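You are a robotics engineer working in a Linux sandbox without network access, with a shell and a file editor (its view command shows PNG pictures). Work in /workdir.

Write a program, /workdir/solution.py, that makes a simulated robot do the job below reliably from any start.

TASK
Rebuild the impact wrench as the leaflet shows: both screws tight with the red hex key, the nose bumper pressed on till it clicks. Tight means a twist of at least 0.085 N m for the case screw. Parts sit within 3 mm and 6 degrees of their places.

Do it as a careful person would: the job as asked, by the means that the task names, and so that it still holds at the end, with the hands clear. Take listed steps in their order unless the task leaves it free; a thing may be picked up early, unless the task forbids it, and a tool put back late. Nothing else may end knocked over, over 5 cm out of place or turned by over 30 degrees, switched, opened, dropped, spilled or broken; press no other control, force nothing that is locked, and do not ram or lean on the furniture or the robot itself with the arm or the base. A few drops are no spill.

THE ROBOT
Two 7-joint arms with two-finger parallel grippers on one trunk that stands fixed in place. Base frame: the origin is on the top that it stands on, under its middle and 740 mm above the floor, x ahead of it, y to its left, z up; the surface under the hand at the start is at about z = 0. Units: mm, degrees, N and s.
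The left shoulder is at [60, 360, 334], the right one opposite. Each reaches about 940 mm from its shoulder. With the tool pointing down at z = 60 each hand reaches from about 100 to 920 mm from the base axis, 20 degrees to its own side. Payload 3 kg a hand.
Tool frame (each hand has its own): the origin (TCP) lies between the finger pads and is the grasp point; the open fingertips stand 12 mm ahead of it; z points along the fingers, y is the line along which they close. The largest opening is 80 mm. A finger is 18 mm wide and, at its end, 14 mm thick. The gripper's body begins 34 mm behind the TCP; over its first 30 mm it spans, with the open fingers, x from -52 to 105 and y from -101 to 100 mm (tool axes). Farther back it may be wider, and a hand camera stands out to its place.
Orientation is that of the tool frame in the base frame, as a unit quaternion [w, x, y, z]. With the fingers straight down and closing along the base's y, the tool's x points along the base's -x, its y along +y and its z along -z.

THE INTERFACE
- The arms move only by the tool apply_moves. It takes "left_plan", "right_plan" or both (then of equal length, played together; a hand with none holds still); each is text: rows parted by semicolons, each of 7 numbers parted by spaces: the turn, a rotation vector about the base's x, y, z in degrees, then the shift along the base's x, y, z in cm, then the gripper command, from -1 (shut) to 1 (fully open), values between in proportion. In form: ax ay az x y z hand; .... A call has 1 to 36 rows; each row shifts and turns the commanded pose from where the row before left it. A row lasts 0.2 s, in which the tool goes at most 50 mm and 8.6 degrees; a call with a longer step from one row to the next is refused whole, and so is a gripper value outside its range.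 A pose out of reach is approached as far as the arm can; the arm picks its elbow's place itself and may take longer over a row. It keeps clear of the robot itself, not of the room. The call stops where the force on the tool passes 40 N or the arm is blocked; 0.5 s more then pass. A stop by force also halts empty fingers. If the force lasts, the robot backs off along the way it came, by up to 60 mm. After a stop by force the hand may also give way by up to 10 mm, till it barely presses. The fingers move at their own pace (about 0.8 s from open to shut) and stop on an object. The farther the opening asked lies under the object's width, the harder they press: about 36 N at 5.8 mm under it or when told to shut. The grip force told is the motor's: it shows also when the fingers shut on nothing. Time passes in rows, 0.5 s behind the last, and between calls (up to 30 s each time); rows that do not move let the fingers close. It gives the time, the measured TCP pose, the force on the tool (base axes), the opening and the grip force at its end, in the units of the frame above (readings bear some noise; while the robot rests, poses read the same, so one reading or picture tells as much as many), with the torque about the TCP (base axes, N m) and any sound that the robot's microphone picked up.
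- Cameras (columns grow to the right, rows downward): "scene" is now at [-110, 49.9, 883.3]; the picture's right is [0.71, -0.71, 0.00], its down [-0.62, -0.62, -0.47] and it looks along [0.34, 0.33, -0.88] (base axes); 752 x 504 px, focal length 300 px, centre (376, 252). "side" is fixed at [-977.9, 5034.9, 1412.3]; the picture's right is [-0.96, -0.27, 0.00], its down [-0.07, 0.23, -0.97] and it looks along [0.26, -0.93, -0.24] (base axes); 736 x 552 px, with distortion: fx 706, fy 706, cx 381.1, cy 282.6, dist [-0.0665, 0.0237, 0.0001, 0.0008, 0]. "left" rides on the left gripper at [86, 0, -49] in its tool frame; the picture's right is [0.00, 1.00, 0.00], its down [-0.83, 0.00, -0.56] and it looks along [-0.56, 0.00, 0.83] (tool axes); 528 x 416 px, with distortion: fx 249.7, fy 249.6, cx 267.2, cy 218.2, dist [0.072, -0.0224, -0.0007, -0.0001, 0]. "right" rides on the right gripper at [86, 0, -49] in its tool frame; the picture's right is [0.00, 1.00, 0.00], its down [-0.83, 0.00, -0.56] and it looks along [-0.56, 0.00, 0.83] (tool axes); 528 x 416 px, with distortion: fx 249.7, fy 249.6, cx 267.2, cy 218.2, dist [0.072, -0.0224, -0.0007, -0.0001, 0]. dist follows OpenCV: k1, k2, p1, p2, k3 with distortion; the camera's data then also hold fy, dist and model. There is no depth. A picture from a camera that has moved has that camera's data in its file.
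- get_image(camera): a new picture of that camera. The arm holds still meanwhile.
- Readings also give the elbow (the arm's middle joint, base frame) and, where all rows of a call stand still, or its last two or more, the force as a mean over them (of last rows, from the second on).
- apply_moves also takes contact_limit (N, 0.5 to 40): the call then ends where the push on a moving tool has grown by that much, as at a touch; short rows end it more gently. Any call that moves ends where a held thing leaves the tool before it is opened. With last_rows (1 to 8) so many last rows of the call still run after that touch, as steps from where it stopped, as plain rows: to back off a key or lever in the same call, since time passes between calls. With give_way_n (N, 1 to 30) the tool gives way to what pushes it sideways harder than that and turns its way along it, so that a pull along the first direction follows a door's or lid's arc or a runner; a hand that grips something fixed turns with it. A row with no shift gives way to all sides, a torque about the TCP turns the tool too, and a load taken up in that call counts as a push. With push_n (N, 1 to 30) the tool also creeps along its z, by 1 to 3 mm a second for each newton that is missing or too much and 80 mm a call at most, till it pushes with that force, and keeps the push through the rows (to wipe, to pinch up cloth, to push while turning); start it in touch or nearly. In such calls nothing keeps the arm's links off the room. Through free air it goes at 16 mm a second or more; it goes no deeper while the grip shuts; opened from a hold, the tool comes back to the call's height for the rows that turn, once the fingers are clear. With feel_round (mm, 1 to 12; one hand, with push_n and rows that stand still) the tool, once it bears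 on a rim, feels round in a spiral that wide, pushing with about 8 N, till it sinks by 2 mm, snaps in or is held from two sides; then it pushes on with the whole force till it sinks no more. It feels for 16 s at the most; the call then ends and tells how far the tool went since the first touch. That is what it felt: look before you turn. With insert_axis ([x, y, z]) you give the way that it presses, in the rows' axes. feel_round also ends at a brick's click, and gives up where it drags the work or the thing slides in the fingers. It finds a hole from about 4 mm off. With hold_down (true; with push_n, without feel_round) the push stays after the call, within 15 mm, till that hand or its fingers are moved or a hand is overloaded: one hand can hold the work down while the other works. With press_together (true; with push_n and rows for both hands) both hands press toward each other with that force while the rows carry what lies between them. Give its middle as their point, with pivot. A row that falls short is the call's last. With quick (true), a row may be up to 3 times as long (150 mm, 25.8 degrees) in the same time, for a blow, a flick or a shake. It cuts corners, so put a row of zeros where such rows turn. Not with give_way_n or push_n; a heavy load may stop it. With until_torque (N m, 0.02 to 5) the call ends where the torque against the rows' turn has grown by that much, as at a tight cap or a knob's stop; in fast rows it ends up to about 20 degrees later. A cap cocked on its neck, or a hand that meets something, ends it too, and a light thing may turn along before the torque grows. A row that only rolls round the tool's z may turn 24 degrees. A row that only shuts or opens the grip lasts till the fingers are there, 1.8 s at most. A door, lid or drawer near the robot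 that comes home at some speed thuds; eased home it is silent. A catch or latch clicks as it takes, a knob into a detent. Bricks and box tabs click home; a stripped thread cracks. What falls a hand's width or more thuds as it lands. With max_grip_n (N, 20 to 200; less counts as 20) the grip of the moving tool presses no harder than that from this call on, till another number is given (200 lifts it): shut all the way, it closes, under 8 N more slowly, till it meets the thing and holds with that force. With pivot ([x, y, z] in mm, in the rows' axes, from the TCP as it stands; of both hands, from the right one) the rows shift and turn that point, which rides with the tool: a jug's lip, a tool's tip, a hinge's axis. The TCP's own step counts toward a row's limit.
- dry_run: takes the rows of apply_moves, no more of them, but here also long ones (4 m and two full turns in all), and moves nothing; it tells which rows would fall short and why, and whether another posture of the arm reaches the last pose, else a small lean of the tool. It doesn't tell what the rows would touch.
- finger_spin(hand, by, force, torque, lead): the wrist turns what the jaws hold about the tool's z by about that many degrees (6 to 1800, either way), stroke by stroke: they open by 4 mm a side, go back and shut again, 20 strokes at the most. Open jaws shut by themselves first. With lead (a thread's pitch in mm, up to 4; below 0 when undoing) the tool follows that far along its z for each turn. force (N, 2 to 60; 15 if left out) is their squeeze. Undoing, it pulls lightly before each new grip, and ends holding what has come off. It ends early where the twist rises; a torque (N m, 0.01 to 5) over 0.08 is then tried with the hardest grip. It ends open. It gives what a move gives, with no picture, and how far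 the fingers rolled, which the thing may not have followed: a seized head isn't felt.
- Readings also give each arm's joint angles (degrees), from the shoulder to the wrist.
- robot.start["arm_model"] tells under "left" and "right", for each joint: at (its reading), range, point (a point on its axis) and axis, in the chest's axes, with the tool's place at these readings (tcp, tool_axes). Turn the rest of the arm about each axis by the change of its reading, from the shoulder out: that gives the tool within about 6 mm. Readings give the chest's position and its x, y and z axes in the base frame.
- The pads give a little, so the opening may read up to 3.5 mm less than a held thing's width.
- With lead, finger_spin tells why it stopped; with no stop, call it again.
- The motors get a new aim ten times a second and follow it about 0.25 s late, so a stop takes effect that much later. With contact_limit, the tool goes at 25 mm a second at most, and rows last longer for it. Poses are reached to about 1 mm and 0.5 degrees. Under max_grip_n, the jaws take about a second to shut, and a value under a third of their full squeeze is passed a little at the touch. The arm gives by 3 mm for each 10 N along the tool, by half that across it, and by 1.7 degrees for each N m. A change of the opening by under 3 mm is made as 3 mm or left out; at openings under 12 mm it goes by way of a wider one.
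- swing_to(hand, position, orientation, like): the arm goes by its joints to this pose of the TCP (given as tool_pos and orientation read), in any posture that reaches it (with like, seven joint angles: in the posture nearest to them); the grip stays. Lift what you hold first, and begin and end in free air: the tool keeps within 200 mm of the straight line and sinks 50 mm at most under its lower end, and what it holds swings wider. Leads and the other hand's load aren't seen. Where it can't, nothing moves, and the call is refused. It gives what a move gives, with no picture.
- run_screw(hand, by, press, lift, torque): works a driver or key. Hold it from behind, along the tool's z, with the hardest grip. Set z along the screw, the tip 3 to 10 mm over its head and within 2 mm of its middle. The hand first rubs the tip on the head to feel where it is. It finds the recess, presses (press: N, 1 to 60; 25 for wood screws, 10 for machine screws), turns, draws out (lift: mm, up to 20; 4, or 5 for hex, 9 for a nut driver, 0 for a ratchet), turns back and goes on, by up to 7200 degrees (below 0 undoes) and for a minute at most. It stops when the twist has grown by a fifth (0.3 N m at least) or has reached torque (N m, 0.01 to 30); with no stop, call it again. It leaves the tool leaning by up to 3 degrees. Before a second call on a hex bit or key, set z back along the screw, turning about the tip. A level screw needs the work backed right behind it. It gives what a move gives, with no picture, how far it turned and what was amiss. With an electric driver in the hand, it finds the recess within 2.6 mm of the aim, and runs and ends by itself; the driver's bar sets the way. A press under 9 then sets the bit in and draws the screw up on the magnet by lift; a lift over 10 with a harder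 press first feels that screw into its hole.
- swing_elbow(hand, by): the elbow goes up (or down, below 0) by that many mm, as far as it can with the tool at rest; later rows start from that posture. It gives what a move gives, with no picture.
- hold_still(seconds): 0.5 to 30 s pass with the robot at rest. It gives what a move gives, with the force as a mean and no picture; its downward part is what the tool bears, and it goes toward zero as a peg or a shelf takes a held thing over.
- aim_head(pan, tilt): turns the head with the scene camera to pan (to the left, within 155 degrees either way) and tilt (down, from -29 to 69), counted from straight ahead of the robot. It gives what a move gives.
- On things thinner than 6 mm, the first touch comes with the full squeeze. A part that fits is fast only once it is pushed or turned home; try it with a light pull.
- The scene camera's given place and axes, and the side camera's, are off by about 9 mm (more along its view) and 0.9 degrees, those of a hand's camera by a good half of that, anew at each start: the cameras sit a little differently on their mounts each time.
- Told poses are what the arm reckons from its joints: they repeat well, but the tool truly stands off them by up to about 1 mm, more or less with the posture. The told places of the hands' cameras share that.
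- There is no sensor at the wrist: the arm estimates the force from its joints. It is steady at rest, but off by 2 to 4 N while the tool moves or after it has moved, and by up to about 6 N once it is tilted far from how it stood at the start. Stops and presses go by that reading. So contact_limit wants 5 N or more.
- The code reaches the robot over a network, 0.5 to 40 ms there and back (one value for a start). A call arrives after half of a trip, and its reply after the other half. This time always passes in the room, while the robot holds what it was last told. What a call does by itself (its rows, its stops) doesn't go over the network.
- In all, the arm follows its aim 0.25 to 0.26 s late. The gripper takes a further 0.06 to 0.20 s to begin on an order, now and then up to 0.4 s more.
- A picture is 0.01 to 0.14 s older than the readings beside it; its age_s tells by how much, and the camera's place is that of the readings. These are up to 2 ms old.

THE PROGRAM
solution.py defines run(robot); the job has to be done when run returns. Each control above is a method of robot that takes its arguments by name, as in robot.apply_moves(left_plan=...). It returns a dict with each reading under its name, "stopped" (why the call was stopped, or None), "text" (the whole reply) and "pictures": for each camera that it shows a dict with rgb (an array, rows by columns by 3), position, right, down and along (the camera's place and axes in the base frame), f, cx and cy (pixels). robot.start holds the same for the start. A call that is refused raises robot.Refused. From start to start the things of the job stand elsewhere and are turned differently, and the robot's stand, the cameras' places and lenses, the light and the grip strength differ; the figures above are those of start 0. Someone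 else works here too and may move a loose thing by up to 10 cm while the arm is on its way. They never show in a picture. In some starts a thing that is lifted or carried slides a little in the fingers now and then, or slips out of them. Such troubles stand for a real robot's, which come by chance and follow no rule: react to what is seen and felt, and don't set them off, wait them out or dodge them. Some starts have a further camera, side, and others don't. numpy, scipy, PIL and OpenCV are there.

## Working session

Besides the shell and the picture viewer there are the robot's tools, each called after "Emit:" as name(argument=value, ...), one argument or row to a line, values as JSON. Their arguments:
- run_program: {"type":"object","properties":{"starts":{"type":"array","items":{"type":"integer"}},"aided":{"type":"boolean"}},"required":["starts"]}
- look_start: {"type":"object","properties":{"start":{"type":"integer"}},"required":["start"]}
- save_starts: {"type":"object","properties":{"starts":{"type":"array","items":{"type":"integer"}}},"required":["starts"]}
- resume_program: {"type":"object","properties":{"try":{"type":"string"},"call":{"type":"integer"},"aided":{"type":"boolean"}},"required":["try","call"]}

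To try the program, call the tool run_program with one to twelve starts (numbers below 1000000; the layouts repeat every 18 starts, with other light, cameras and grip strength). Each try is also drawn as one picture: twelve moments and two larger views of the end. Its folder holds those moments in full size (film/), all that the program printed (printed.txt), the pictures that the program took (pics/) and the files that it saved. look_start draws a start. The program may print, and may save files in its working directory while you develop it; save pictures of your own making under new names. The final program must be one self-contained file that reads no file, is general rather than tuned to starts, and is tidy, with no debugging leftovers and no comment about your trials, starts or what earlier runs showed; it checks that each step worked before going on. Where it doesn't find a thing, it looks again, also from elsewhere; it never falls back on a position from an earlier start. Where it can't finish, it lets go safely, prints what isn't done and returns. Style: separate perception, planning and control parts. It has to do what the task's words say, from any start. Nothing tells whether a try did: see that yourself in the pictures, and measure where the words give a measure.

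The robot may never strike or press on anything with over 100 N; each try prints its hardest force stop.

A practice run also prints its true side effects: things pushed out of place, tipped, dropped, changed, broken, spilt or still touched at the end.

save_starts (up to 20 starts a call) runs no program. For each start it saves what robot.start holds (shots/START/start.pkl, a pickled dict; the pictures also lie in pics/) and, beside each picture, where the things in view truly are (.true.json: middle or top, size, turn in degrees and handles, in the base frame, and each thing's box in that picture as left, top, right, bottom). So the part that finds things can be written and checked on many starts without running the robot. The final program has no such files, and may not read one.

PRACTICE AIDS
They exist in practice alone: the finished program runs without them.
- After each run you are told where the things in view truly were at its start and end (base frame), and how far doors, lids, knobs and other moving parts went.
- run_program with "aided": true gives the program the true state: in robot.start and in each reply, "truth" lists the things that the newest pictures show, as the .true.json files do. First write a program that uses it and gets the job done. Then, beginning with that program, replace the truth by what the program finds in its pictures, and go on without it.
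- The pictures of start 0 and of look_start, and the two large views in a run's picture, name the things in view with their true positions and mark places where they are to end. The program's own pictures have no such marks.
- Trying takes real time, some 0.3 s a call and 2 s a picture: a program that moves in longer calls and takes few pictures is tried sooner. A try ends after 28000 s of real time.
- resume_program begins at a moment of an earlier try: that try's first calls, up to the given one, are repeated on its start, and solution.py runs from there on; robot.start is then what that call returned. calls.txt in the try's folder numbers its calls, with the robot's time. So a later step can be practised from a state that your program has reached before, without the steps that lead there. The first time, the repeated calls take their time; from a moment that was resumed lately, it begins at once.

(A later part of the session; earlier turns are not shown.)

```bash
cd /workdir && cat src/f_work.py
```

```text
class Mover:
    """Moves the arms through the air, and takes things and puts them down."""

    def __init__(self, robot):
        self.link = Link(robot)
        self.hands = {side: Hand(self.link, side) for side in OTHER}
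        self.bench = Bench()
        self.planner = Planner(self.hands, self.bench)
        self.eyes = Eyes(self.link, self.bench)

    def travel(self, hand, joints, tool=None):
        """Take an arm to a posture. Where it can, it carries its load there upright and slowly."""
        way = self.planner.way(hand, joints)
        level = hand.load and self.planner.level_way(hand, way)
        if level and hand.can_glide(*level):
            if hand.glide(*level, step=30)["stopped"]:
                raise Trouble(f"the {hand.side} arm was stopped on its way")
            way = self.planner.way(hand, joints)
        for stop in way[:-1]:
            hand.swing(stop)
        hand.swing(way[-1], tool)

    def park(self, hand, joints=ArmPlanner.PARKS[0]):
        if np.abs(hand.joints - joints).max() > 10:
            self.travel(hand, joints)

    def go(self, reach):
        self.park(self.hands[OTHER[reach.side]], reach.park)
        self.travel(self.hands[reach.side], reach.joints, reach.hover)

    def rise(self, hand, height):
        """Go up till the fingers, or what they hold, are at that height, or as far as the arm can."""
        lowest = hand.held_pose[2, 3] if hand.load else hand.pose[2, 3] - FINGERTIP
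        targets = [raised(hand.pose, share * (height - lowest)) for share in (1, 0.7, 0.4, 0.2)]
        for target in targets if height > lowest + 5 else []:
            if hand.can_glide(target):
                hand.glide(target)
                return

    def inspect(self, hand, thing):
        """Look at a loose thing from above, if the arm can. Whether it is still there."""
        for distance, slant in ((200, 10), (200, 30), (280, 20)):
            reach = self.planner.looking(hand.side, thing.pose[:3, 3], distance + thing.kind.height, slant)
            if reach:
                self.go(reach)
                return self.eyes.find(hand, thing, others=True)
        return True

    def grasp(self, thing, reach):
        """Try one grip. Whether the thing is now held; it is not if it was not where it was thought to be."""
        hand, kind = self.hands[reach.side], thing.kind
        grip = inverse(thing.pose) @ reach.tool
        camera_looks_flat = (reach.tool @ MOUNT)[2, 2] > -0.7
        if camera_looks_flat and not self.inspect(hand, thing):
            return False
        self.go(reach)
        hand.set_fingers(kind.opening)
        for close in (False, True):
            if close:
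                hand.glide(backed_off(thing.pose @ grip, kind.close_look))
            there = self.eyes.find(hand, thing, others=not close)
            tool = thing.pose @ grip
            cost = self.planner.hand_cost([tool, backed_off(tool, 35)], kind.opening, self.bench.room(thing), 1.5)
            if not there or cost is None or length(turn_between(tool, reach.tool)) > 25:
                self.rise(hand, 120)
                return False
        if not hand.can_glide(tool):
            self.rise(hand, 120)
            raise Trouble("the grip is out of reach")
        if not hand.glide(tool, step=5, contact_limit=8)["stopped"]:
            hand.settle(tool)
            if hand.shut_on(thing):
                self.bench.things.remove(thing)
                self.bench.carried.add(kind.part)
                hand.glide(raised(hand.pose, kind.sunk + 5), step=10)
                self.rise(hand, max(120, self.bench.height_at(thing.pose) + 15))
                return True
        hand.glide(backed_off(tool, kind.close_look))
        self.rise(hand, 120)
        raise Trouble(f"the fingers did not get round the {kind.name}")

    def take(self, thing, seat=None):
        """Take a thing, if need be after getting it, or what is in the way, to a free place. Gives the hand."""
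        failed = []
        for _ in range(10):
            if thing not in self.bench.things:
                raise Gone(thing.kind, thing.pose)
            reach = self.planner.taking(thing, seat, failed)
            if reach is None:
                self.make_room(thing, seat, failed)
                continue
            try:
                if self.grasp(thing, reach):
                    return self.hands[reach.side]
            except Trouble:
                failed.append(reach)
        raise Trouble(f"could not take the {thing.kind.name}")

    def make_room(self, thing, seat, failed):
        """Move a thing that cannot be taken for its seat, or else what is in the way of that, to a free place."""
        if seat and thing.kind not in (WASHER, SCREW) and self.planner.taking(thing, None, failed):
            return self.set_down(self.take(thing), seat)
        blocker = self.planner.blocker(thing, failed)
        if blocker is None:
            self.bench.doubt(thing)
            raise Trouble(f"there is no room for the hand round the {thing.kind.name}")
        self.set_down(self.take(blocker), None)

    def bring(self, hand, seat):
        """Carry the held thing to above its seat. Gives the pose that it is to have there."""
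        failed = []
        for _ in range(5):
            reach = self.planner.placing(hand.side, hand.load.thing, hand.load.grip, seat, failed)
            if reach is None:
                break
            try:
                self.go(reach)
                if hand.can_glide(reach.tool):
                    return reach.tool @ inverse(hand.load.grip)
            except Trouble:
                pass
            failed.append(reach)
        raise Trouble(f"could not bring the {hand.load.kind.name} to its place")

    def line_up(self, hand, seat):
        """Hold the thing just over its seat, going by what the camera sees. Gives the tool's pose at the seat."""
        for _ in range(3):
            goal, grip = self.bring(hand, seat), hand.load.grip
            target = self.eyes.aim(hand, goal, seat.landmark)
            if length(turn_between(grip, hand.load.grip)) < 5:
                hand.glide(raised(target, seat.entry + 5), step=10)
                target = self.eyes.aim(hand, goal, seat.landmark)
            if length(turn_between(grip, hand.load.grip)) < 5:
                hand.glide(raised(target, seat.entry + 3))
                hand.settle(raised(target, seat.entry + 3))
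                return target
            self.rise(hand, seat.pose[2, 3] + seat.top + 20)
        raise Trouble(f"the {hand.load.kind.name} keeps turning in the fingers")

    def draw_out(self, hand, seat):
        """Lift the held thing clear of its seat, unless it sticks. Look whether a long one has been levered round."""
        lift = max(0, seat.pose[2, 3] + seat.entry + 6 - hand.held_pose[2, 3])
        if hand.glide(raised(hand.pose, lift), step=6)["stopped"]:
            raise Gone(self.let_go(hand, hand.held_pose).kind, seat.pose)
        views = []
        for _ in range(3 if hand.load.kind in (SCREW, KEY) else 0):
            self.rise(hand, hand.held_pose[2, 3] + 25)
            views.append(self.eyes.look(hand))
        if views:
            self.eyes.refind_grip(views, hand)
        self.rise(hand, seat.pose[2, 3] + seat.top + 10)

    def is_home(self, hand, depth):
        """Whether the held thing has gone down to a depth. It may have slid in the fingers on the way."""
        if hand.held_pose[2, 3] - depth > 3.5:
            self.eyes.correct_grip(self.eyes.look(hand), hand)
        return -5 < hand.held_pose[2, 3] - depth < 3.5

    def insert(self, hand, seat):
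        """Lower the held thing into its seat, slowly where it may touch. Gives its pose there."""
        depth = seat.pose[2, 3]
        for _ in range(3):
            mouth = target = self.line_up(hand, seat)
            if seat.ends:
                foot = (mouth @ inverse(hand.load.grip))[:3, 3]
                miss = min(moved(self.bench.plate, seat.ends) - foot, key=length) * (1, 1, 0)
                target = shifted(mouth, miss * min(1, 4 / length(miss)))
            hand.glide(raised(mouth, max(seat.entry - 4, 4)), raised(target, 4), raised(target, -3),
                       step=(1.3, 2.5, 1.0), contact_limit=6)
            if hand.held_pose[2, 3] - depth > 2:
                hand.play(np.zeros((5, 6)), push_n=7, insert_axis=[0, 0, -1])
            if not self.is_home(hand, depth):
                hand.play(np.zeros((3, 6)), push_n=10, feel_round=3, insert_axis=[0, 0, -1])
            if self.is_home(hand, depth):
                return standing((*hand.held_pose[:2, 3], depth), yaw_of(hand.held_pose))
            self.draw_out(hand, seat)
        raise Trouble(f"the {hand.load.kind.name} does not go in")

    def let_go(self, hand, where):
        """Open the fingers and lift them clear. Gives the thing that they held."""
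        thing, hand.load = hand.load.thing, None
        thing.pose = where
        hand.set_fingers(thing.kind.release)
        hand.glide(raised(hand.pose, 15), step=8)
        self.rise(hand, max(125, self.bench.height_at(where) + 25, where[2, 3] + thing.kind.height + 25))
        return thing

    def put(self, hand, seat):
        """Leave the held thing loose at a place on the bench or in its holder."""
        thing = self.let_go(hand, self.insert(hand, seat))
        self.bench.things.append(thing)
        if not self.eyes.find(hand, thing):
            raise Gone(thing.kind, thing.pose)

    def spare_seat(self, hand, then=None):
        seat = self.planner.spare_seat(hand, then)
        if seat is None:
            raise Trouble(f"there is no free place for the {hand.load.kind.name}")
        return seat

    def set_down(self, hand, then):
        self.put(hand, self.spare_seat(hand, then))

    def lay_down(self, hand):
        """Lower the held thing, however it lies in the fingers, till it meets a free place of the bench."""
        kind = hand.load.kind
        for seat in self.planner.free_places(hand.side, hand.load.thing):
            reach = self.planner.hovering([hand.side], raised(seat.pose, kind.height + 40))
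            if reach:
                self.go(reach)
                hand.glide(raised(reach.tool, FINGERTIP - reach.tool[2, 3]), step=3, contact_limit=6)
                self.let_go(hand, seat.pose)
                raise Gone(kind, seat.pose)

    def pass_over(self, giver):
        """Hand a fallen part to the other hand, which takes it by its top. Gives that hand."""
        kind, taker = giver.load.kind, self.hands[OTHER[giver.side]]
        give = self.planner.meeting(giver.side, kind, giver.load.grip)
        if give is None:
            raise Trouble("the hands cannot meet")
        take = give.partner
        self.go(give)
        self.travel(taker, take.joints, take.hover)
        taker.set_fingers(kind.part.opening)
        passed = Thing(kind.part, giver.held_pose @ kind.shape.rest)
        stopped = taker.glide(backed_off(take.tool, 40), take.tool, step=(20, 5), contact_limit=8)["stopped"]
        if stopped or not taker.shut_on(passed):
            taker.glide(take.hover)
            raise Trouble(f"the {kind.name} could not be passed on")
        passed.pose, giver.load = None, None
        giver.set_fingers(kind.opening)
        giver.glide(backed_off(giver.pose, 90), step=10)
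        return taker

    def stand_up(self, hand):
        """Turn a fallen part upright with the hand that holds it, and lower it to a free place. Gives that place."""
        reach = self.planner.righting(hand.side, hand.load.kind, hand.load.grip)
        if reach is None:
            raise Trouble(f"the {hand.load.kind.name} cannot be stood up")
        self.go(reach)
        hand.glide(raised(reach.tool, 25))
        hand.glide(reach.tool, step=2.5, contact_limit=8)
        return standing((*hand.held_pose[:2, 3], 0))

    def take_fallen(self, thing, seat):
        """Get a fallen part upright into a hand. Where that grip won't do for its seat, stand it on a free place."""
        hand = self.take(thing, seat)
        if thing.kind.handy:
            where = self.stand_up(hand)
        else:
            hand = self.pass_over(hand)
            if (thing.kind.period or not thing.kind.part.period) and self.planner.can_place(hand, seat):
                return hand
            where = self.insert(hand, self.spare_seat(hand, seat))
        raise Gone(self.let_go(hand, where).kind, where)

    def put_back(self):
        """Leave what the hands hold where it was taken from, or else at another free place."""
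        for hand in self.hands.values():
            with suppress(Trouble):
                if hand.load and hand.load.thing.pose is not None:
                    self.put(hand, self.planner.home_seat(hand.load.thing))
            with suppress(Trouble):
                if hand.load:
                    self.set_down(hand, None)
            if hand.load:
                self.lay_down(hand)


class Worker(Mover):
    """Does the steps of the job."""

    SPOTS = [("left", 400, 400), ("left", 390, 100), ("left", 190, -60), ("left", 270, -330),
             ("right", 400, -280), ("right", 380, -20), ("right", 180, 150), ("right", 280, 400)]
    OUTSKIRTS = [("left", 300, 620), ("left", 600, 480), ("left", 100, 100), ("right", 600, -450), ("right", 330, -560)]
    TWIST = 0.15

    def __init__(self, robot):
        super().__init__(robot)
        self.key_home = KEY_HOME

    def views_of(self, spots, slant=0):
        """Pictures of places on the bench, from high above."""
        views = []
        for side, x, y in spots:
            hand, reach = self.hands[side], self.planner.looking(side, (x, y, 0), 340, slant)
            if reach:
                self.go(reach)
                if hand.gap < 70:
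                    hand.set_fingers(80)
                views.append(self.eyes.look(hand))
        return views

    def calibrate(self, hand):
        """Picture the plate from three sides, turning only the last joint, to true the hand's camera."""
        for height in (110, 135):
            reach = self.planner.hovering([hand.side], raised(self.bench.plate, height))
            if reach:
                self.park(self.hands[OTHER[hand.side]], reach.park)
                views = []
                for roll in sorted((-160, -45, 75), reverse=hand.joints[6] > -45):
                    self.travel(hand, np.r_[reach.joints[:6], roll])
                    views.append(self.eyes.look(hand))
                if self.eyes.true_camera(views):
                    return
        raise Trouble(f"the {hand.side} camera does not show the motor's plate well")

    def survey(self):
        """Learn how the cameras sit and where all things are."""
        views = self.views_of(self.SPOTS)
        for camera in self.eyes.cameras.values():
            self.eyes.place_camera([view for view in views if view.source is camera])
        if not self.eyes.find_fixtures(views):
            views += self.views_of(self.SPOTS, slant=20)
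            if not self.eyes.find_fixtures(views):
                raise Trouble("the jig, the rack or the leaflet is not to be seen")
        for side in ("right", "left"):
            self.calibrate(self.hands[side])
        self.eyes.take_stock(views)
        self.search()
        rack_yaw = yaw_of(self.bench.fixtures[RACK])
        for washer in self.bench.loose(WASHER):
            self.bench.fixtures[STAND] = standing((*washer.pose[:2, 3], 0), rack_yaw)
        for key in self.bench.loose(KEY):
            self.key_home = replace(KEY_HOME, pose=standing(KEY_HOLE, yaw_of(key.pose) - rack_yaw))

    def look_round(self, place, slant=0):
        """Take stock of the bench round a place."""
        x, y = place[:2, 3]
        sides = sorted(self.hands, key=lambda side: self.planner.bias(side, place))
        views = self.views_of([(sides[0], x, y)], slant) or self.views_of([(sides[1], x, y)], slant)
        return self.eyes.take_stock(views) if views else []

    def search(self, place=None):
        """Look for the parts that are missing: round the place where one was last, then all over the bench."""
        rounds = [partial(self.look_round, place)] if place is not None else []
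        rounds += [lambda spots=spots, slant=slant: self.eyes.take_stock(self.views_of(spots, slant))
                   for spots, slant in ((self.SPOTS, 0), (self.OUTSKIRTS, 10), (self.SPOTS, 20))]
        for look in rounds:
            for lead in look()[:2] if self.bench.missing() else []:
                if self.bench.missing():
                    self.look_round(lead, 10)

    def fetch(self, kind, seat):
        """Have a part of a kind in a grip that suits a seat. Gives the hand."""
        for hand in self.hands.values():
            if hand.load and hand.load.kind is kind and self.planner.can_place(hand, seat):
                return hand
        self.put_back()
        if not self.bench.loose(kind):
            self.search()
        thing = min(self.bench.loose(kind), key=lambda thing: apart(thing.pose, seat.pose), default=None)
        if thing is None:
            raise Trouble(f"the {kind.name} is not to be seen")
        return self.take_fallen(thing, seat) if thing.kind.fallen else self.take(thing, seat)

    def confirm(self, hand, kind, where):
        """Look, from several sides if need be, whether a part sits at a pose. If so, gives it as a fitted thing."""
        seen = self.eyes.seated(hand, kind, where)
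        for bearing in (90, 210):
            reach = seen is None and self.planner.looking(hand.side, where[:3, 3], kind.height + 190, 30,
                                                          yaw_of(hand.pose) + bearing + np.array([0, -30, 30]))
            if reach:
                self.go(reach)
                seen = self.eyes.seated(hand, kind, where)
        if seen is None:
            return None
        self.bench.things.append(Thing(kind, seen, fitted=True))
        return self.bench.things[-1]

    def leave_seated(self, hand, seat, where):
        """Let go of a part in its seat, and make sure that it sits there. Gives the part."""
        kind = self.let_go(hand, where).kind
        thing = self.confirm(hand, kind, raised(where, -seat.drop))
        if thing is None:
            raise Gone(kind, where)
        return thing

    def fit(self, kind, seat):
        """Put a part in its seat, unless it has got there by itself. If it sits askew, put it in once more."""
        seat = self.bench.resolve(seat)
        hand = self.hands["left" if seat.pose[1, 3] > 0 else "right"]
        thing = kind in self.bench.missing() and self.confirm(hand, kind, raised(seat.pose, -seat.drop))
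        for _ in range(2):
            if thing and seat.admits(thing.pose):
                return
            if thing:
                thing.fitted = False
            hand = self.fetch(kind, seat)
            thing = self.leave_seated(hand, seat, self.insert(hand, seat))

    def tighten(self, seat):
        """Turn a screw in with the key till the twist has risen twice in a row: a jam can feel like a tight screw."""
        seat, stops, idle = self.bench.resolve(seat), 0, 0
        for _ in range(30):
            hand = self.fetch(KEY, seat)
            self.line_up(hand, seat)
            reply = hand.call("run_screw", hand=hand.side, by=4000, press=10, lift=5, torque=self.TWIST)
            end = hand.pose
            hand.glide(backed_off(end, 10), step=4)
            self.draw_out(hand, seat)
            tip, why = end @ inverse(hand.load.grip), reply["stopped"] or ""
            if "no room" in why:
                seat = replace(seat, cramped=hand.side)
            stops, idle = (0, 0) if reply.get("turned", 0) > 100 else (stops, idle + 1)
            if "twist" in why and 6 < seat.pose[2, 3] - tip[2, 3] < 17 and apart(tip, seat.pose) < 8:
                stops += 1
            if stops == 2:
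                return
            if idle == 7:
                break
        raise Trouble("a screw does not come tight")

    def return_key(self):
        seat = self.bench.resolve(self.key_home)
        if not any(key.kind is KEY and apart(key.pose, seat.pose) < 10 for key in self.bench.loose()):
            self.put(self.fetch(KEY, seat), seat)

    def hover_over(self, where):
        """Hold a hand over the nose, its fingers as far apart as the bumper's rim. Gives the hand and its pose."""
        reach = self.planner.hovering(list(OTHER), where, 45)
        if reach is None:
            raise Trouble("the nose is out of reach")
        self.go(reach)
        self.hands[reach.side].set_fingers(BUMPER.width - 8)
        return self.hands[reach.side], reach.tool

    def press_bumper(self):
        """Put the bumper over the nose, and press on its rim with the fingertips, harder each time, till it clicks."""
        seat = self.bench.resolve(NOSE)
        if BUMPER not in self.bench.missing():
            hand = self.fetch(BUMPER, seat)
            self.link.sounds.clear()
            self.let_go(hand, self.insert(hand, seat))
        hand, tool = self.hover_over(raised(seat.pose, 60))
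        above = self.eyes.drift(self.eyes.look(hand), seat.landmark, [(BUMPER.shape, seat.pose)]) @ tool
        rim = raised(above, BUMPER.height + FINGERTIP - 60)
        hand.glide(raised(rim, 14), raised(rim, -3), step=(10, 1.2), contact_limit=6)
        for force in (16, 22, 29):
            if not self.link.clicked:
                hand.play(np.zeros((8, 6)), push_n=force)
        if not self.link.clicked:
            hand.glide(raised(rim, -14), step=0.5, contact_limit=36)
        hand.glide(above, step=10)
        if not (self.link.clicked and self.confirm(hand, BUMPER, seat.pose)):
            raise Trouble("the nose bumper does not click on")

    def true_anvil(self):
        """The anvil spins freely in the case. If the work has jogged it round, turn it back by its square drive."""
        place = self.bench.plate @ ANVIL_PLACE
        for height in (70, 75, 65, 85):
            hand, above = self.hover_over(raised(place, height))
            seen = self.eyes.drive(hand, place)
            if seen is None:
                continue
            turn = wrapped(yaw_of(seen) - yaw_of(place), 90)
            if abs(turn) < 4:
                return
            grip = pointing_down((*seen[:2, 3], place[2, 3] + ANVIL.height + 1), yaw_of(above) + turn)
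            if not hand.glide(raised(grip, 15), grip, step=4, contact_limit=8)["stopped"]:
                hand.set_fingers(9)
                hand.glide(pointing_down(grip[:3, 3], yaw_of(above)))
                hand.set_fingers(BUMPER.width - 8)
            hand.glide(raised(hand.pose, 20))
        raise Trouble("the anvil is not seen to be turned as the leaflet shows")

    def persist(self, step):
        """Do a step. After a mishap, put things in order and do it again."""
        mishap = None
        for _ in range(12):
            try:
                if isinstance(mishap, Gone):
                    for hand in self.hands.values():
                        self.rise(hand, 130)
                    self.search(mishap.place)
                elif mishap:
                    self.put_back()
                return step()
            except (Gone, Trouble) as error:
                mishap = error
        raise Trouble(str(mishap))

    def withdraw(self):
        """Let go of what is still held, and lift the hands clear."""
        for move in (self.put_back, *(partial(self.rise, hand, 330) for hand in self.hands.values())):
            try:
                move()
            except (Gone, Trouble) as error:
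                print(f"While leaving: {error}")

    def steps(self):
        """The job, as words and what does them."""
        return [("find the parts", self.survey),
                *((f"fit a {kind.name}", partial(self.fit, kind, seat)) for kind, seat in ASSEMBLY),
                *(("tighten a case screw", partial(self.tighten, seat)) for seat in SCREW_HEADS),
                ("put the key back", self.return_key),
                ("press the nose bumper on", self.press_bumper),
                ("check the anvil", self.true_anvil)]


def run(robot):
    worker = Worker(robot)
    steps = worker.steps()
    try:
        while steps:
            worker.persist(steps[0][1])
            steps.pop(0)
    except Trouble as trouble:
        print(f"Stopped because {trouble}. Not done: {'; '.join(words for words, _ in steps)}.")
    worker.withdraw()
```

```bash
cd /workdir && cat src/d_plan.py | sed -n 1,400p
```

```text
# =============================================================================
# Planning
# =============================================================================

def joint_turns(axis, angles):
    """Rotation matrices about y or z, one for each angle."""
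    c, s = np.cos(np.radians(angles)), np.sin(np.radians(angles))
    o, i = np.zeros_like(c), np.ones_like(c)
    rows = [c, o, s, o, i, o, -s, o, c] if axis == "y" else [c, -s, o, s, c, o, o, o, i]
    return np.stack(rows, -1).reshape(np.shape(angles) + (3, 3))


class Kinematics:
    """One arm. With all joints at zero it points straight up, its axes along z and y in turn."""

    AXES = "zyzyzyz"

    def __init__(self, model, chest):
        frame, points, signs = np.eye(4), [], []
        for point, axis, reading, name in zip(model["point"], model["axis"], model["at"], self.AXES):
            points.append(moved(frame, point))
            signs.append(np.sign((frame[:3, :3] @ axis)["xyz".index(name)]))
            undo = pose(point, -reading * np.array(axis) / length(axis)) @ pose(-np.array(point))
            frame = frame @ undo
        self.signs = np.array(signs)
        self.range = np.array(model["range"], float)
        self.shoulder = points[0] + chest
        flat = np.array([1, 0, 1])
        self.upper = (points[3] - points[0]) * flat
        self.fore = (points[5] - points[3]) * flat
        self.wrist = (moved(frame, model["tcp"]) - points[5]) * flat

    def links(self, joints):
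        """Orientations and origins of the seven links, for many postures. The last is the tool."""
        angles = np.atleast_2d(joints) * self.signs
        turn, place, links = np.eye(3), np.tile(self.shoulder, (len(angles), 1)), []
        for index, axis in enumerate(self.AXES):
            offset = {3: self.upper, 4: self.fore, 6: self.wrist}.get(index)
            if offset is not None:
                place = place + turn @ offset
            turn = turn @ joint_turns(axis, angles[:, index])
            links.append((turn, place))
        return links

    def tool(self, joints):
        turn, place = self.links(joints)[6]
        matrix = pose(place[0])
        matrix[:3, :3] = turn[0]
        return matrix

    def margin(self, joints):
        """How far the nearest joint is from its end."""
        return np.minimum(joints - self.range[:, 0], self.range[:, 1] - joints).min(-1)

    def postures(self, tool, step=3.0):
        """The postures that reach a pose, sampled along the range of the last joint."""
        q7 = np.arange(self.range[6, 0] + 1, self.range[6, 1], step) * self.signs[6]
        hand = tool[:3, :3] @ joint_turns("z", -q7)
        back = np.einsum("nji,nj->ni", hand, self.shoulder - (tool[:3, 3] - hand @ self.wrist))
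        upper, fore = length(self.upper), length(self.fore)
        straight = np.arctan2(self.upper[0], self.upper[2]) - np.arctan2(self.fore[0], self.fore[2])
        found = []
        with np.errstate(invalid="ignore", divide="ignore"):
            bend = np.arccos((length(back) ** 2 - upper ** 2 - fore ** 2) / (2 * upper * fore))
            q4 = np.degrees(straight + bend)
            seen = -joint_turns("y", -q4) @ self.upper - self.fore
            spread = np.arccos(seen[:, 2] / np.hypot(back[:, 0], back[:, 2]))
            for side in (1, -1):
                q6 = np.degrees(side * spread - np.arctan2(back[:, 0], back[:, 2]))
                level = np.einsum("nij,nj->ni", joint_turns("y", q6), back)
                q5 = np.degrees(np.arctan2(0, seen[:, 0]) - np.arctan2(level[:, 1], level[:, 0]))
                lower = joint_turns("y", q4) @ joint_turns("z", q5) @ joint_turns("y", q6)
                arm = hand @ lower.transpose(0, 2, 1)
                for lean in (1, -1):
                    q1 = np.degrees(np.arctan2(lean * arm[:, 1, 2], lean * arm[:, 0, 2]))
                    q2 = lean * np.degrees(np.arccos(arm[:, 2, 2]))
                    q3 = np.degrees(np.arctan2(lean * arm[:, 2, 1], -lean * arm[:, 2, 0]))
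                    found.append(np.stack([q1, q2, q3, q4, wrapped(q5), wrapped(q6), q7], -1) * self.signs)
            found = np.concatenate(found)
            return found[self.margin(found) > 1]

    def follow(self, joints, tool):
        """The posture that the arm slides into on a straight way to a pose, or None."""
        joints = np.array(joints, float)
        for _ in range(150):
            links = self.links(joints)
            now = self.tool(joints)
            error = np.r_[tool[:3, 3] - now[:3, 3], 200 * np.radians(turn_between(now, tool))]
            if length(error) < 0.3:
                return joints
            axes = np.array([turn[0][:, "xyz".index(name)] for (turn, _), name in zip(links, self.AXES)])
            axes *= self.signs[:, None]
            arms = now[:3, 3] - np.array([place[0] for _, place in links])
            jacobian = np.r_[np.cross(axes, arms).T, 200 * axes.T]
            error *= min(1, 20 / length(error))
            joints += np.degrees(jacobian.T @ np.linalg.solve(jacobian @ jacobian.T + 25 * np.eye(6), error))
            if self.margin(joints) < 0.5:
                return None
        return None


def along(start, end, radius, count):
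    return [(*point, radius) for point in np.linspace(start, end, count)]


# Spheres (x, y, z, radius) that cover the links, in the links' own frames.
LINK_SPHERES = {
    0: along((0, 0, -270), (0, 0, -60), 65, 5) + along((0, -70, 0), (0, 70, 0), 62, 3),
    2: along((0, 0, 110), (0, 0, 240), 62, 3) + along((82, -55, 316), (82, 55, 316), 58, 3),
    4: along((0, 0, -290), (0, 0, -190), 58, 3) + along((0, -5, 0), (0, 80, 0), 50, 3)
       + along((0, 70, -140), (0, 85, -70), 35, 2),
    5: along((-88, 0, -35), (-88, 0, 60), 48, 3),
    6: along((0, -80, -85), (0, 80, -85), 27, 7) + along((0, -82, -55), (0, 82, -55), 25, 7)
       + along((-33, 0, -62), (88, 0, -55), 22, 5) + along((0, -65, -120), (0, 65, -120), 26, 2)
       + along((0, -40, -12), (0, 40, -12), 24, 3),
}
FINGERTIP = 12.0
PALM = 34.0


def box_points(low, high, step=7.0):
    """Points on the faces of a box."""
    ticks = [np.linspace(a, b, int(np.ceil((b - a) / step)) + 1) for a, b in zip(low, high)]
    grid = np.stack(np.meshgrid(*ticks), -1).reshape(-1, 3)
    return grid[(np.isclose(grid, low) | np.isclose(grid, high)).any(1)]


def finger_boxes(gap):
    """Boxes (low corner, high corner) round the fingers, in the tool frame."""
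    half = gap / 2
    one = [((-9, half, -8), (9, half + 14, FINGERTIP)), ((-10.5, half, -PALM), (10.5, half + 26, -8))]
    return one + [((a[0], -b[1], a[2]), (b[0], -a[1], b[2])) for a, b in one]


HAND_BODY = np.concatenate([box_points((-24, -102, -62), (24, 102, -PALM), 10),
                            box_points((-53, -20, -62), (-24, 20, -42), 10),
                            box_points((64, -18, -62), (94, 18, -PALM), 10),
                            box_points((94, -18, -70), (108, 18, -50), 10)])


def hand_points(gap):
    return np.concatenate([HAND_BODY] + [box_points(*box) for box in finger_boxes(gap)])


class Room:
    """What stands on the bench, as upright columns with rounded corners."""

    def __init__(self, columns):
        self.columns = np.array(columns, float).reshape(-1, 7)

    def distance(self, points, far=60.0):
        """From each point to the nearest column, or far if none is nearer."""
        flat = points.reshape(-1, 3)
        nearest = np.full(len(flat), float(far))
        low, high = flat.min(0), flat.max(0)
        for x, y, yaw, half_x, half_y, radius, top in self.columns:
            reach = np.hypot(half_x, half_y) + radius + far
            if top + far < low[2] or np.any(low[:2] - reach > (x, y)) or np.any(high[:2] + reach < (x, y)):
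                continue
            c, s, _ = heading(yaw)
            dx, dy, over = flat[:, 0] - x, flat[:, 1] - y, flat[:, 2] - top
            u, v = np.abs(c * dx + s * dy) - half_x, np.abs(c * dy - s * dx) - half_y
            aside = np.hypot(np.maximum(u, 0), np.maximum(v, 0)) + np.minimum(np.maximum(u, v), 0) - radius
            gap = np.hypot(np.maximum(aside, 0), np.maximum(over, 0)) + np.minimum(np.maximum(aside, over), 0)
            nearest = np.minimum(nearest, gap)
        return nearest.reshape(points.shape[:-1])


@dataclass(eq=False)
class Thing:
    kind: Kind
    pose: np.ndarray
    fitted: bool = False


class Load:
    """A thing in the fingers: its pose in the tool frame when it was taken, and its slide since then."""

    def __init__(self, thing, taken):
        self.thing, self.kind, self.taken, self.slide = thing, thing.kind, taken, np.zeros(6)
        self.touch = pose((0, 0, 6), (0, np.degrees(np.arctan2(-taken[0, 2], -taken[2, 2])), 0))

    def place(self, slide):
        """Its pose in the tool frame after a slide. The slide's origin is where the pads touch, its z points down."""
        return self.touch @ pose(slide[:3], slide[3:]) @ inverse(self.touch) @ self.taken

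    @property
    def grip(self):
        """The pose of the tool in the thing's frame."""
        return inverse(self.place(self.slide))


class Bench:
    """What is known of the places of things. A thing that a hand holds is not among them."""

    # Loose things may get moved, so ways through the air keep above the tallest of them.
    COVER = Room([(350, 50, 0, 300, 600, 0, 92)])
    # The wall behind the bench, the posts at its ends and what stands on the next benches.
    SHED = [(840, 0, 0, 100, 3000, 0, 3000), *((840, y, 0, 200, 300, 0, 3000) for y in (1000, -1000)),
            *((400, y, 0, 500, 450, 0, 260) for y in (1400, -1400))]
    FAR_SIDE = [(720 + 8.5 * step, 50, 0, 220 - 8.5 * step, 650, 0, 33 * (step + 1)) for step in range(8)]

    def __init__(self):
        self.fixtures = {}
        self.things = []
        self.carried = set()    # the kinds that have been in the fingers, and so may have fallen
        self.doubted = []       # the things that may have been seen wrongly

    @property
    def plate(self):
        return self.fixtures[JIG]

    def resolve(self, seat):
        """A seat that is given in the frame of its base, in the robot's frame."""
        places = dict(self.shapes(*self.loose()))
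        base = places.get(seat.base, self.plate)
        where = base @ seat.pose
        aside = (places.get(seat.over, where) - where)[:3, 3] * (0.5, 0.5, 0)
        return replace(seat, pose=shifted(where, aside), landmark=(seat.base, base))

    def loose(self, kind=None):
        return [thing for thing in self.things if not thing.fitted and kind in (None, thing.kind.part)]

    def fitted(self):
        return [thing for thing in self.things if thing.fitted]

    def doubt(self, thing):
        self.things.remove(thing)
        self.doubted.append(thing)

    def missing(self):
        return [kind for kind, count in COUNTS.items() if sum(thing.kind.part is kind for thing in self.things) < count]

    def height_at(self, where, within=50):
        """The top of the parts that stand near a place."""
        near = [thing for thing in self.things if apart(thing.pose, where) < within]
        return max((thing.pose[2, 3] + thing.kind.height for thing in near), default=0)

    def shapes(self, *without):
        """The shapes and poses of all that stands on the bench."""
        parts = [(thing.kind.shape, thing.pose) for thing in self.things if thing not in without]
        return [*self.fixtures.items(), *parts]

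    def screens(self, where, *without):
        """The shapes and poses of what may hide a place from a hand's camera."""
        return [(shape, at) for shape, at in self.shapes(*without)
                if apart(at, where) < shape.reach + 90 and shape is not LEAFLET]

    def room(self, *without):
        """All that is in the way. Till the leaflet is found, the whole far side of the bench counts as taken.

        What the things that are left out stand on counts as a little lower, so that the fingers may come near to it.
        """
        feet = [thing.pose[2, 3] for thing in without if thing in self.things]
        columns = [(*column[:6], column[6] - 3 * any(abs(column[6] - foot) < 0.6 for foot in feet))
                   for shape, where in self.shapes(*without) for column in shape.columns(where)]
        return Room(columns + self.SHED + ([] if LEAFLET in self.fixtures else self.FAR_SIDE))


@dataclass
class Seat:
    """Where a thing belongs. It meets the work when its foot is entry above there, and clears all at top."""
    pose: np.ndarray
    entry: float
    top: float
    period: float = 0       # the turn after which the thing fits again; 0 if it fits at any turn
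    base: Shape = PLATE     # what the seat is on
    over: Shape = None      # a part with play that it has to slip over; it meets that half way
    drop: float = 0         # how far the thing sinks once it is let go
    ends: tuple = ()        # points of the plate; it is to end at the nearest, drawing its base along
    straight: bool = False  # whether the fingers have to point along the thing
    cramped: str = ""       # the side of an arm that has no room to work there
    landmark: tuple = None  # the shape and the pose of the base, once they are known

    @property
    def hovers(self):
        return self.top + 22, self.top + 10, max(self.entry + 10, self.top - 25)

    def admits(self, where):
        """Whether a thing at this pose is near enough to the seat's, and turned as it should be."""
        turn = wrapped(yaw_of(where) - yaw_of(self.pose), self.period) if self.period else 0
        return apart(where, self.pose) < 4 and abs(turn) < 4


def steps_through(stops, step):
    """Postures on the straight lines through these, at most step degrees apart."""
    legs = [np.linspace(a, b, int(np.abs(b - a).max() / step) + 2)[1:] for a, b in zip(stops, stops[1:])]
    return np.concatenate([stops[:1], *legs])


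class ArmPlanner:
    """Chooses postures and ways for one arm that keep clear of the room and of the robot."""

    MAST = np.array(along((3, 0, 105), (-135, 0, 830), 26, 28) + along((-60, 0, 100), (60, 0, 100), 26, 5)
                    + [(0, 0, 35, 50)])
    PEDESTALS = Room([(60, y, 0, 0, 0, 91, 141) for y in (360, -360)])
    PARKS = [np.array([turn, -20, -80 - turn, 105, 0, 80, -60.0]) for turn in (40, 10, 70)]

    def __init__(self, kinematics):
        self.kinematics = kinematics
        self.random = np.random.default_rng(0)
        self.barred = []    # postures that the robot has refused to take

    def spheres(self, joints, load=()):
        """Centres, radii and links of the spheres that cover the arm and its load."""
        links = self.kinematics.links(joints)
        centres, radii, owners = [], [], []
        for index, spheres in LINK_SPHERES.items():
            spheres = np.array(spheres + (list(load) if index == 6 else []), float)
            if index < 6:
                spheres[:, 1] *= self.kinematics.signs[0]
            turn, place = links[index]
            centres.append(np.einsum("nij,kj->nki", turn, spheres[:, :3]) + place[:, None])
            radii.append(spheres[:, 3])
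            owners.append(np.full(len(spheres), index))
        return np.concatenate(centres, 1), np.concatenate(radii), np.concatenate(owners)

    def body(self, joints, with_hand=True):
        """The arm as spheres, for the other arm to avoid."""
        centres, radii, owners = self.spheres(joints)
        return np.c_[centres[0], radii][with_hand | (owners < 6)]

    def clearance(self, joints, room, other, load=(), with_hand=True):
        """The smallest gap round the arm in each posture. The robot guards itself, so its gaps count for more."""
        centres, radii, owners = self.spheres(joints, load)
        moving = (owners > 0) & (with_hand | (owners < 6))
        to_room = np.minimum(room.distance(centres[:, moving], 110), centres[:, moving, 2]) - radii[moving]
        outer, inner = owners >= 5, owners == 0
        own = length(centres[:, outer, None] - centres[:, None, inner]) - radii[outer, None] - radii[inner]
        fixed = np.r_[self.MAST, other + (0, 0, 0, 7)]
        others = length(centres[:, owners > 0, None] - fixed[:, :3]) - radii[owners > 0, None] - fixed[:, 3]
        pedestals = self.PEDESTALS.distance(centres[:, moving], 110) - radii[moving]
        to_robot = np.minimum.reduce([own.min((1, 2)), others.min((1, 2)), pedestals.min(1)])
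        return np.minimum(to_room.min(1), to_robot + 12)

    def awkwardness(self, joints):
        """Zero for an arm that lies in one upright plane with its joints far from their ends."""
        joints = np.atleast_2d(joints)
        swivel = np.abs(joints[:, 2]) + np.abs(joints[:, 4])
        stretched = np.maximum(0, 60 - joints[:, 3])
        return 0.15 * swivel + 1.5 * np.maximum(0, 12 - self.kinematics.margin(joints)) + 0.6 * stretched

    def posture_for(self, tools, room, other, now):
        """The cost and the posture from which the arm best slides through these poses in turn, or None."""
        options = self.kinematics.postures(tools[0])
        for joints in self.barred:
            options = options[np.abs(options - joints)[:, :6].max(1) > 12]
        if not len(options):
            return None
        costs = self.awkwardness(options) + 0.05 * np.abs(options - now).max(1)
        order = np.argsort(costs)[:70]
        gaps = self.clearance(options[order], room, other, with_hand=False)
        order = order[np.argsort(costs[order] + np.maximum(0, 40 - gaps))][:np.count_nonzero(gaps > 12)]
        best = None
        for index in order[np.unique(np.geomspace(1, len(order), 5).astype(int)) - 1] if len(order) else []:
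            if best and costs[index] > best[0] - 3:
                break
            way = [options[index]]
            for tool in tools[1:]:
                way.append(self.kinematics.follow(way[-1], tool))
                if way[-1] is None:
                    break
            else:
                gap = self.clearance(np.array(way), room, other, with_hand=False).min()
                strain = self.awkwardness(np.array(way))
                cost = costs[index] + strain.max() - strain[0] + max(0, 40 - gap) + 3 * max(0, 22 - gap)
                if gap > 12 and (best is None or cost < best[0]):
                    best = (cost, way[0])
        return best

    def way(self, start, end, rooms, other, load=()):
        """Postures to go through, joint by joint in straight lines, from one posture to another, or None."""
        ends = [self.clearance(np.array([start, end]), room, other, load) for room in rooms]

        def clear(steps):
            """Whether each posture keeps its distance. Near the ends that may be as small as it is there."""
            good = np.ones(len(steps), bool)
            for room, gaps in zip(rooms, ends):
                needed = [gap - 3 + 0.4 * np.abs(steps - posture).max(1) for posture, gap in zip((start, end), gaps)]
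                good &= self.clearance(steps, room, other, load) >= np.minimum(25, np.minimum(*needed))
            return good

        def free(*stops):
            steps = steps_through(stops, 2)
            return clear(steps[::6]).all() and clear(steps).all()

        if free(start, end):
            return [end]
        lifted = [[self.kinematics.follow(posture, raised(self.kinematics.tool(posture), by)) for by in (50, 110, 180)]
                  for posture in (start, end)]
        for first, second in zip(*lifted):
            for stops in ([first], [second], [first, second]):
                if all(stop is not None for stop in stops) and free(start, *stops, end):
                    return stops + [end]
        folded = [np.array([posture[0] + share * posture[2], -15, 0, 115, 0, 60, posture[6]])
                  for share in (1, 0) for posture in (start, (start + end) / 2, end)]
        for stops in ([folded[1]], [folded[0]], [folded[2]], folded[0:3:2], [folded[4]], folded[3::2]):
            if self.kinematics.margin(np.array(stops)).min() > 5 and free(start, *stops, end):
```

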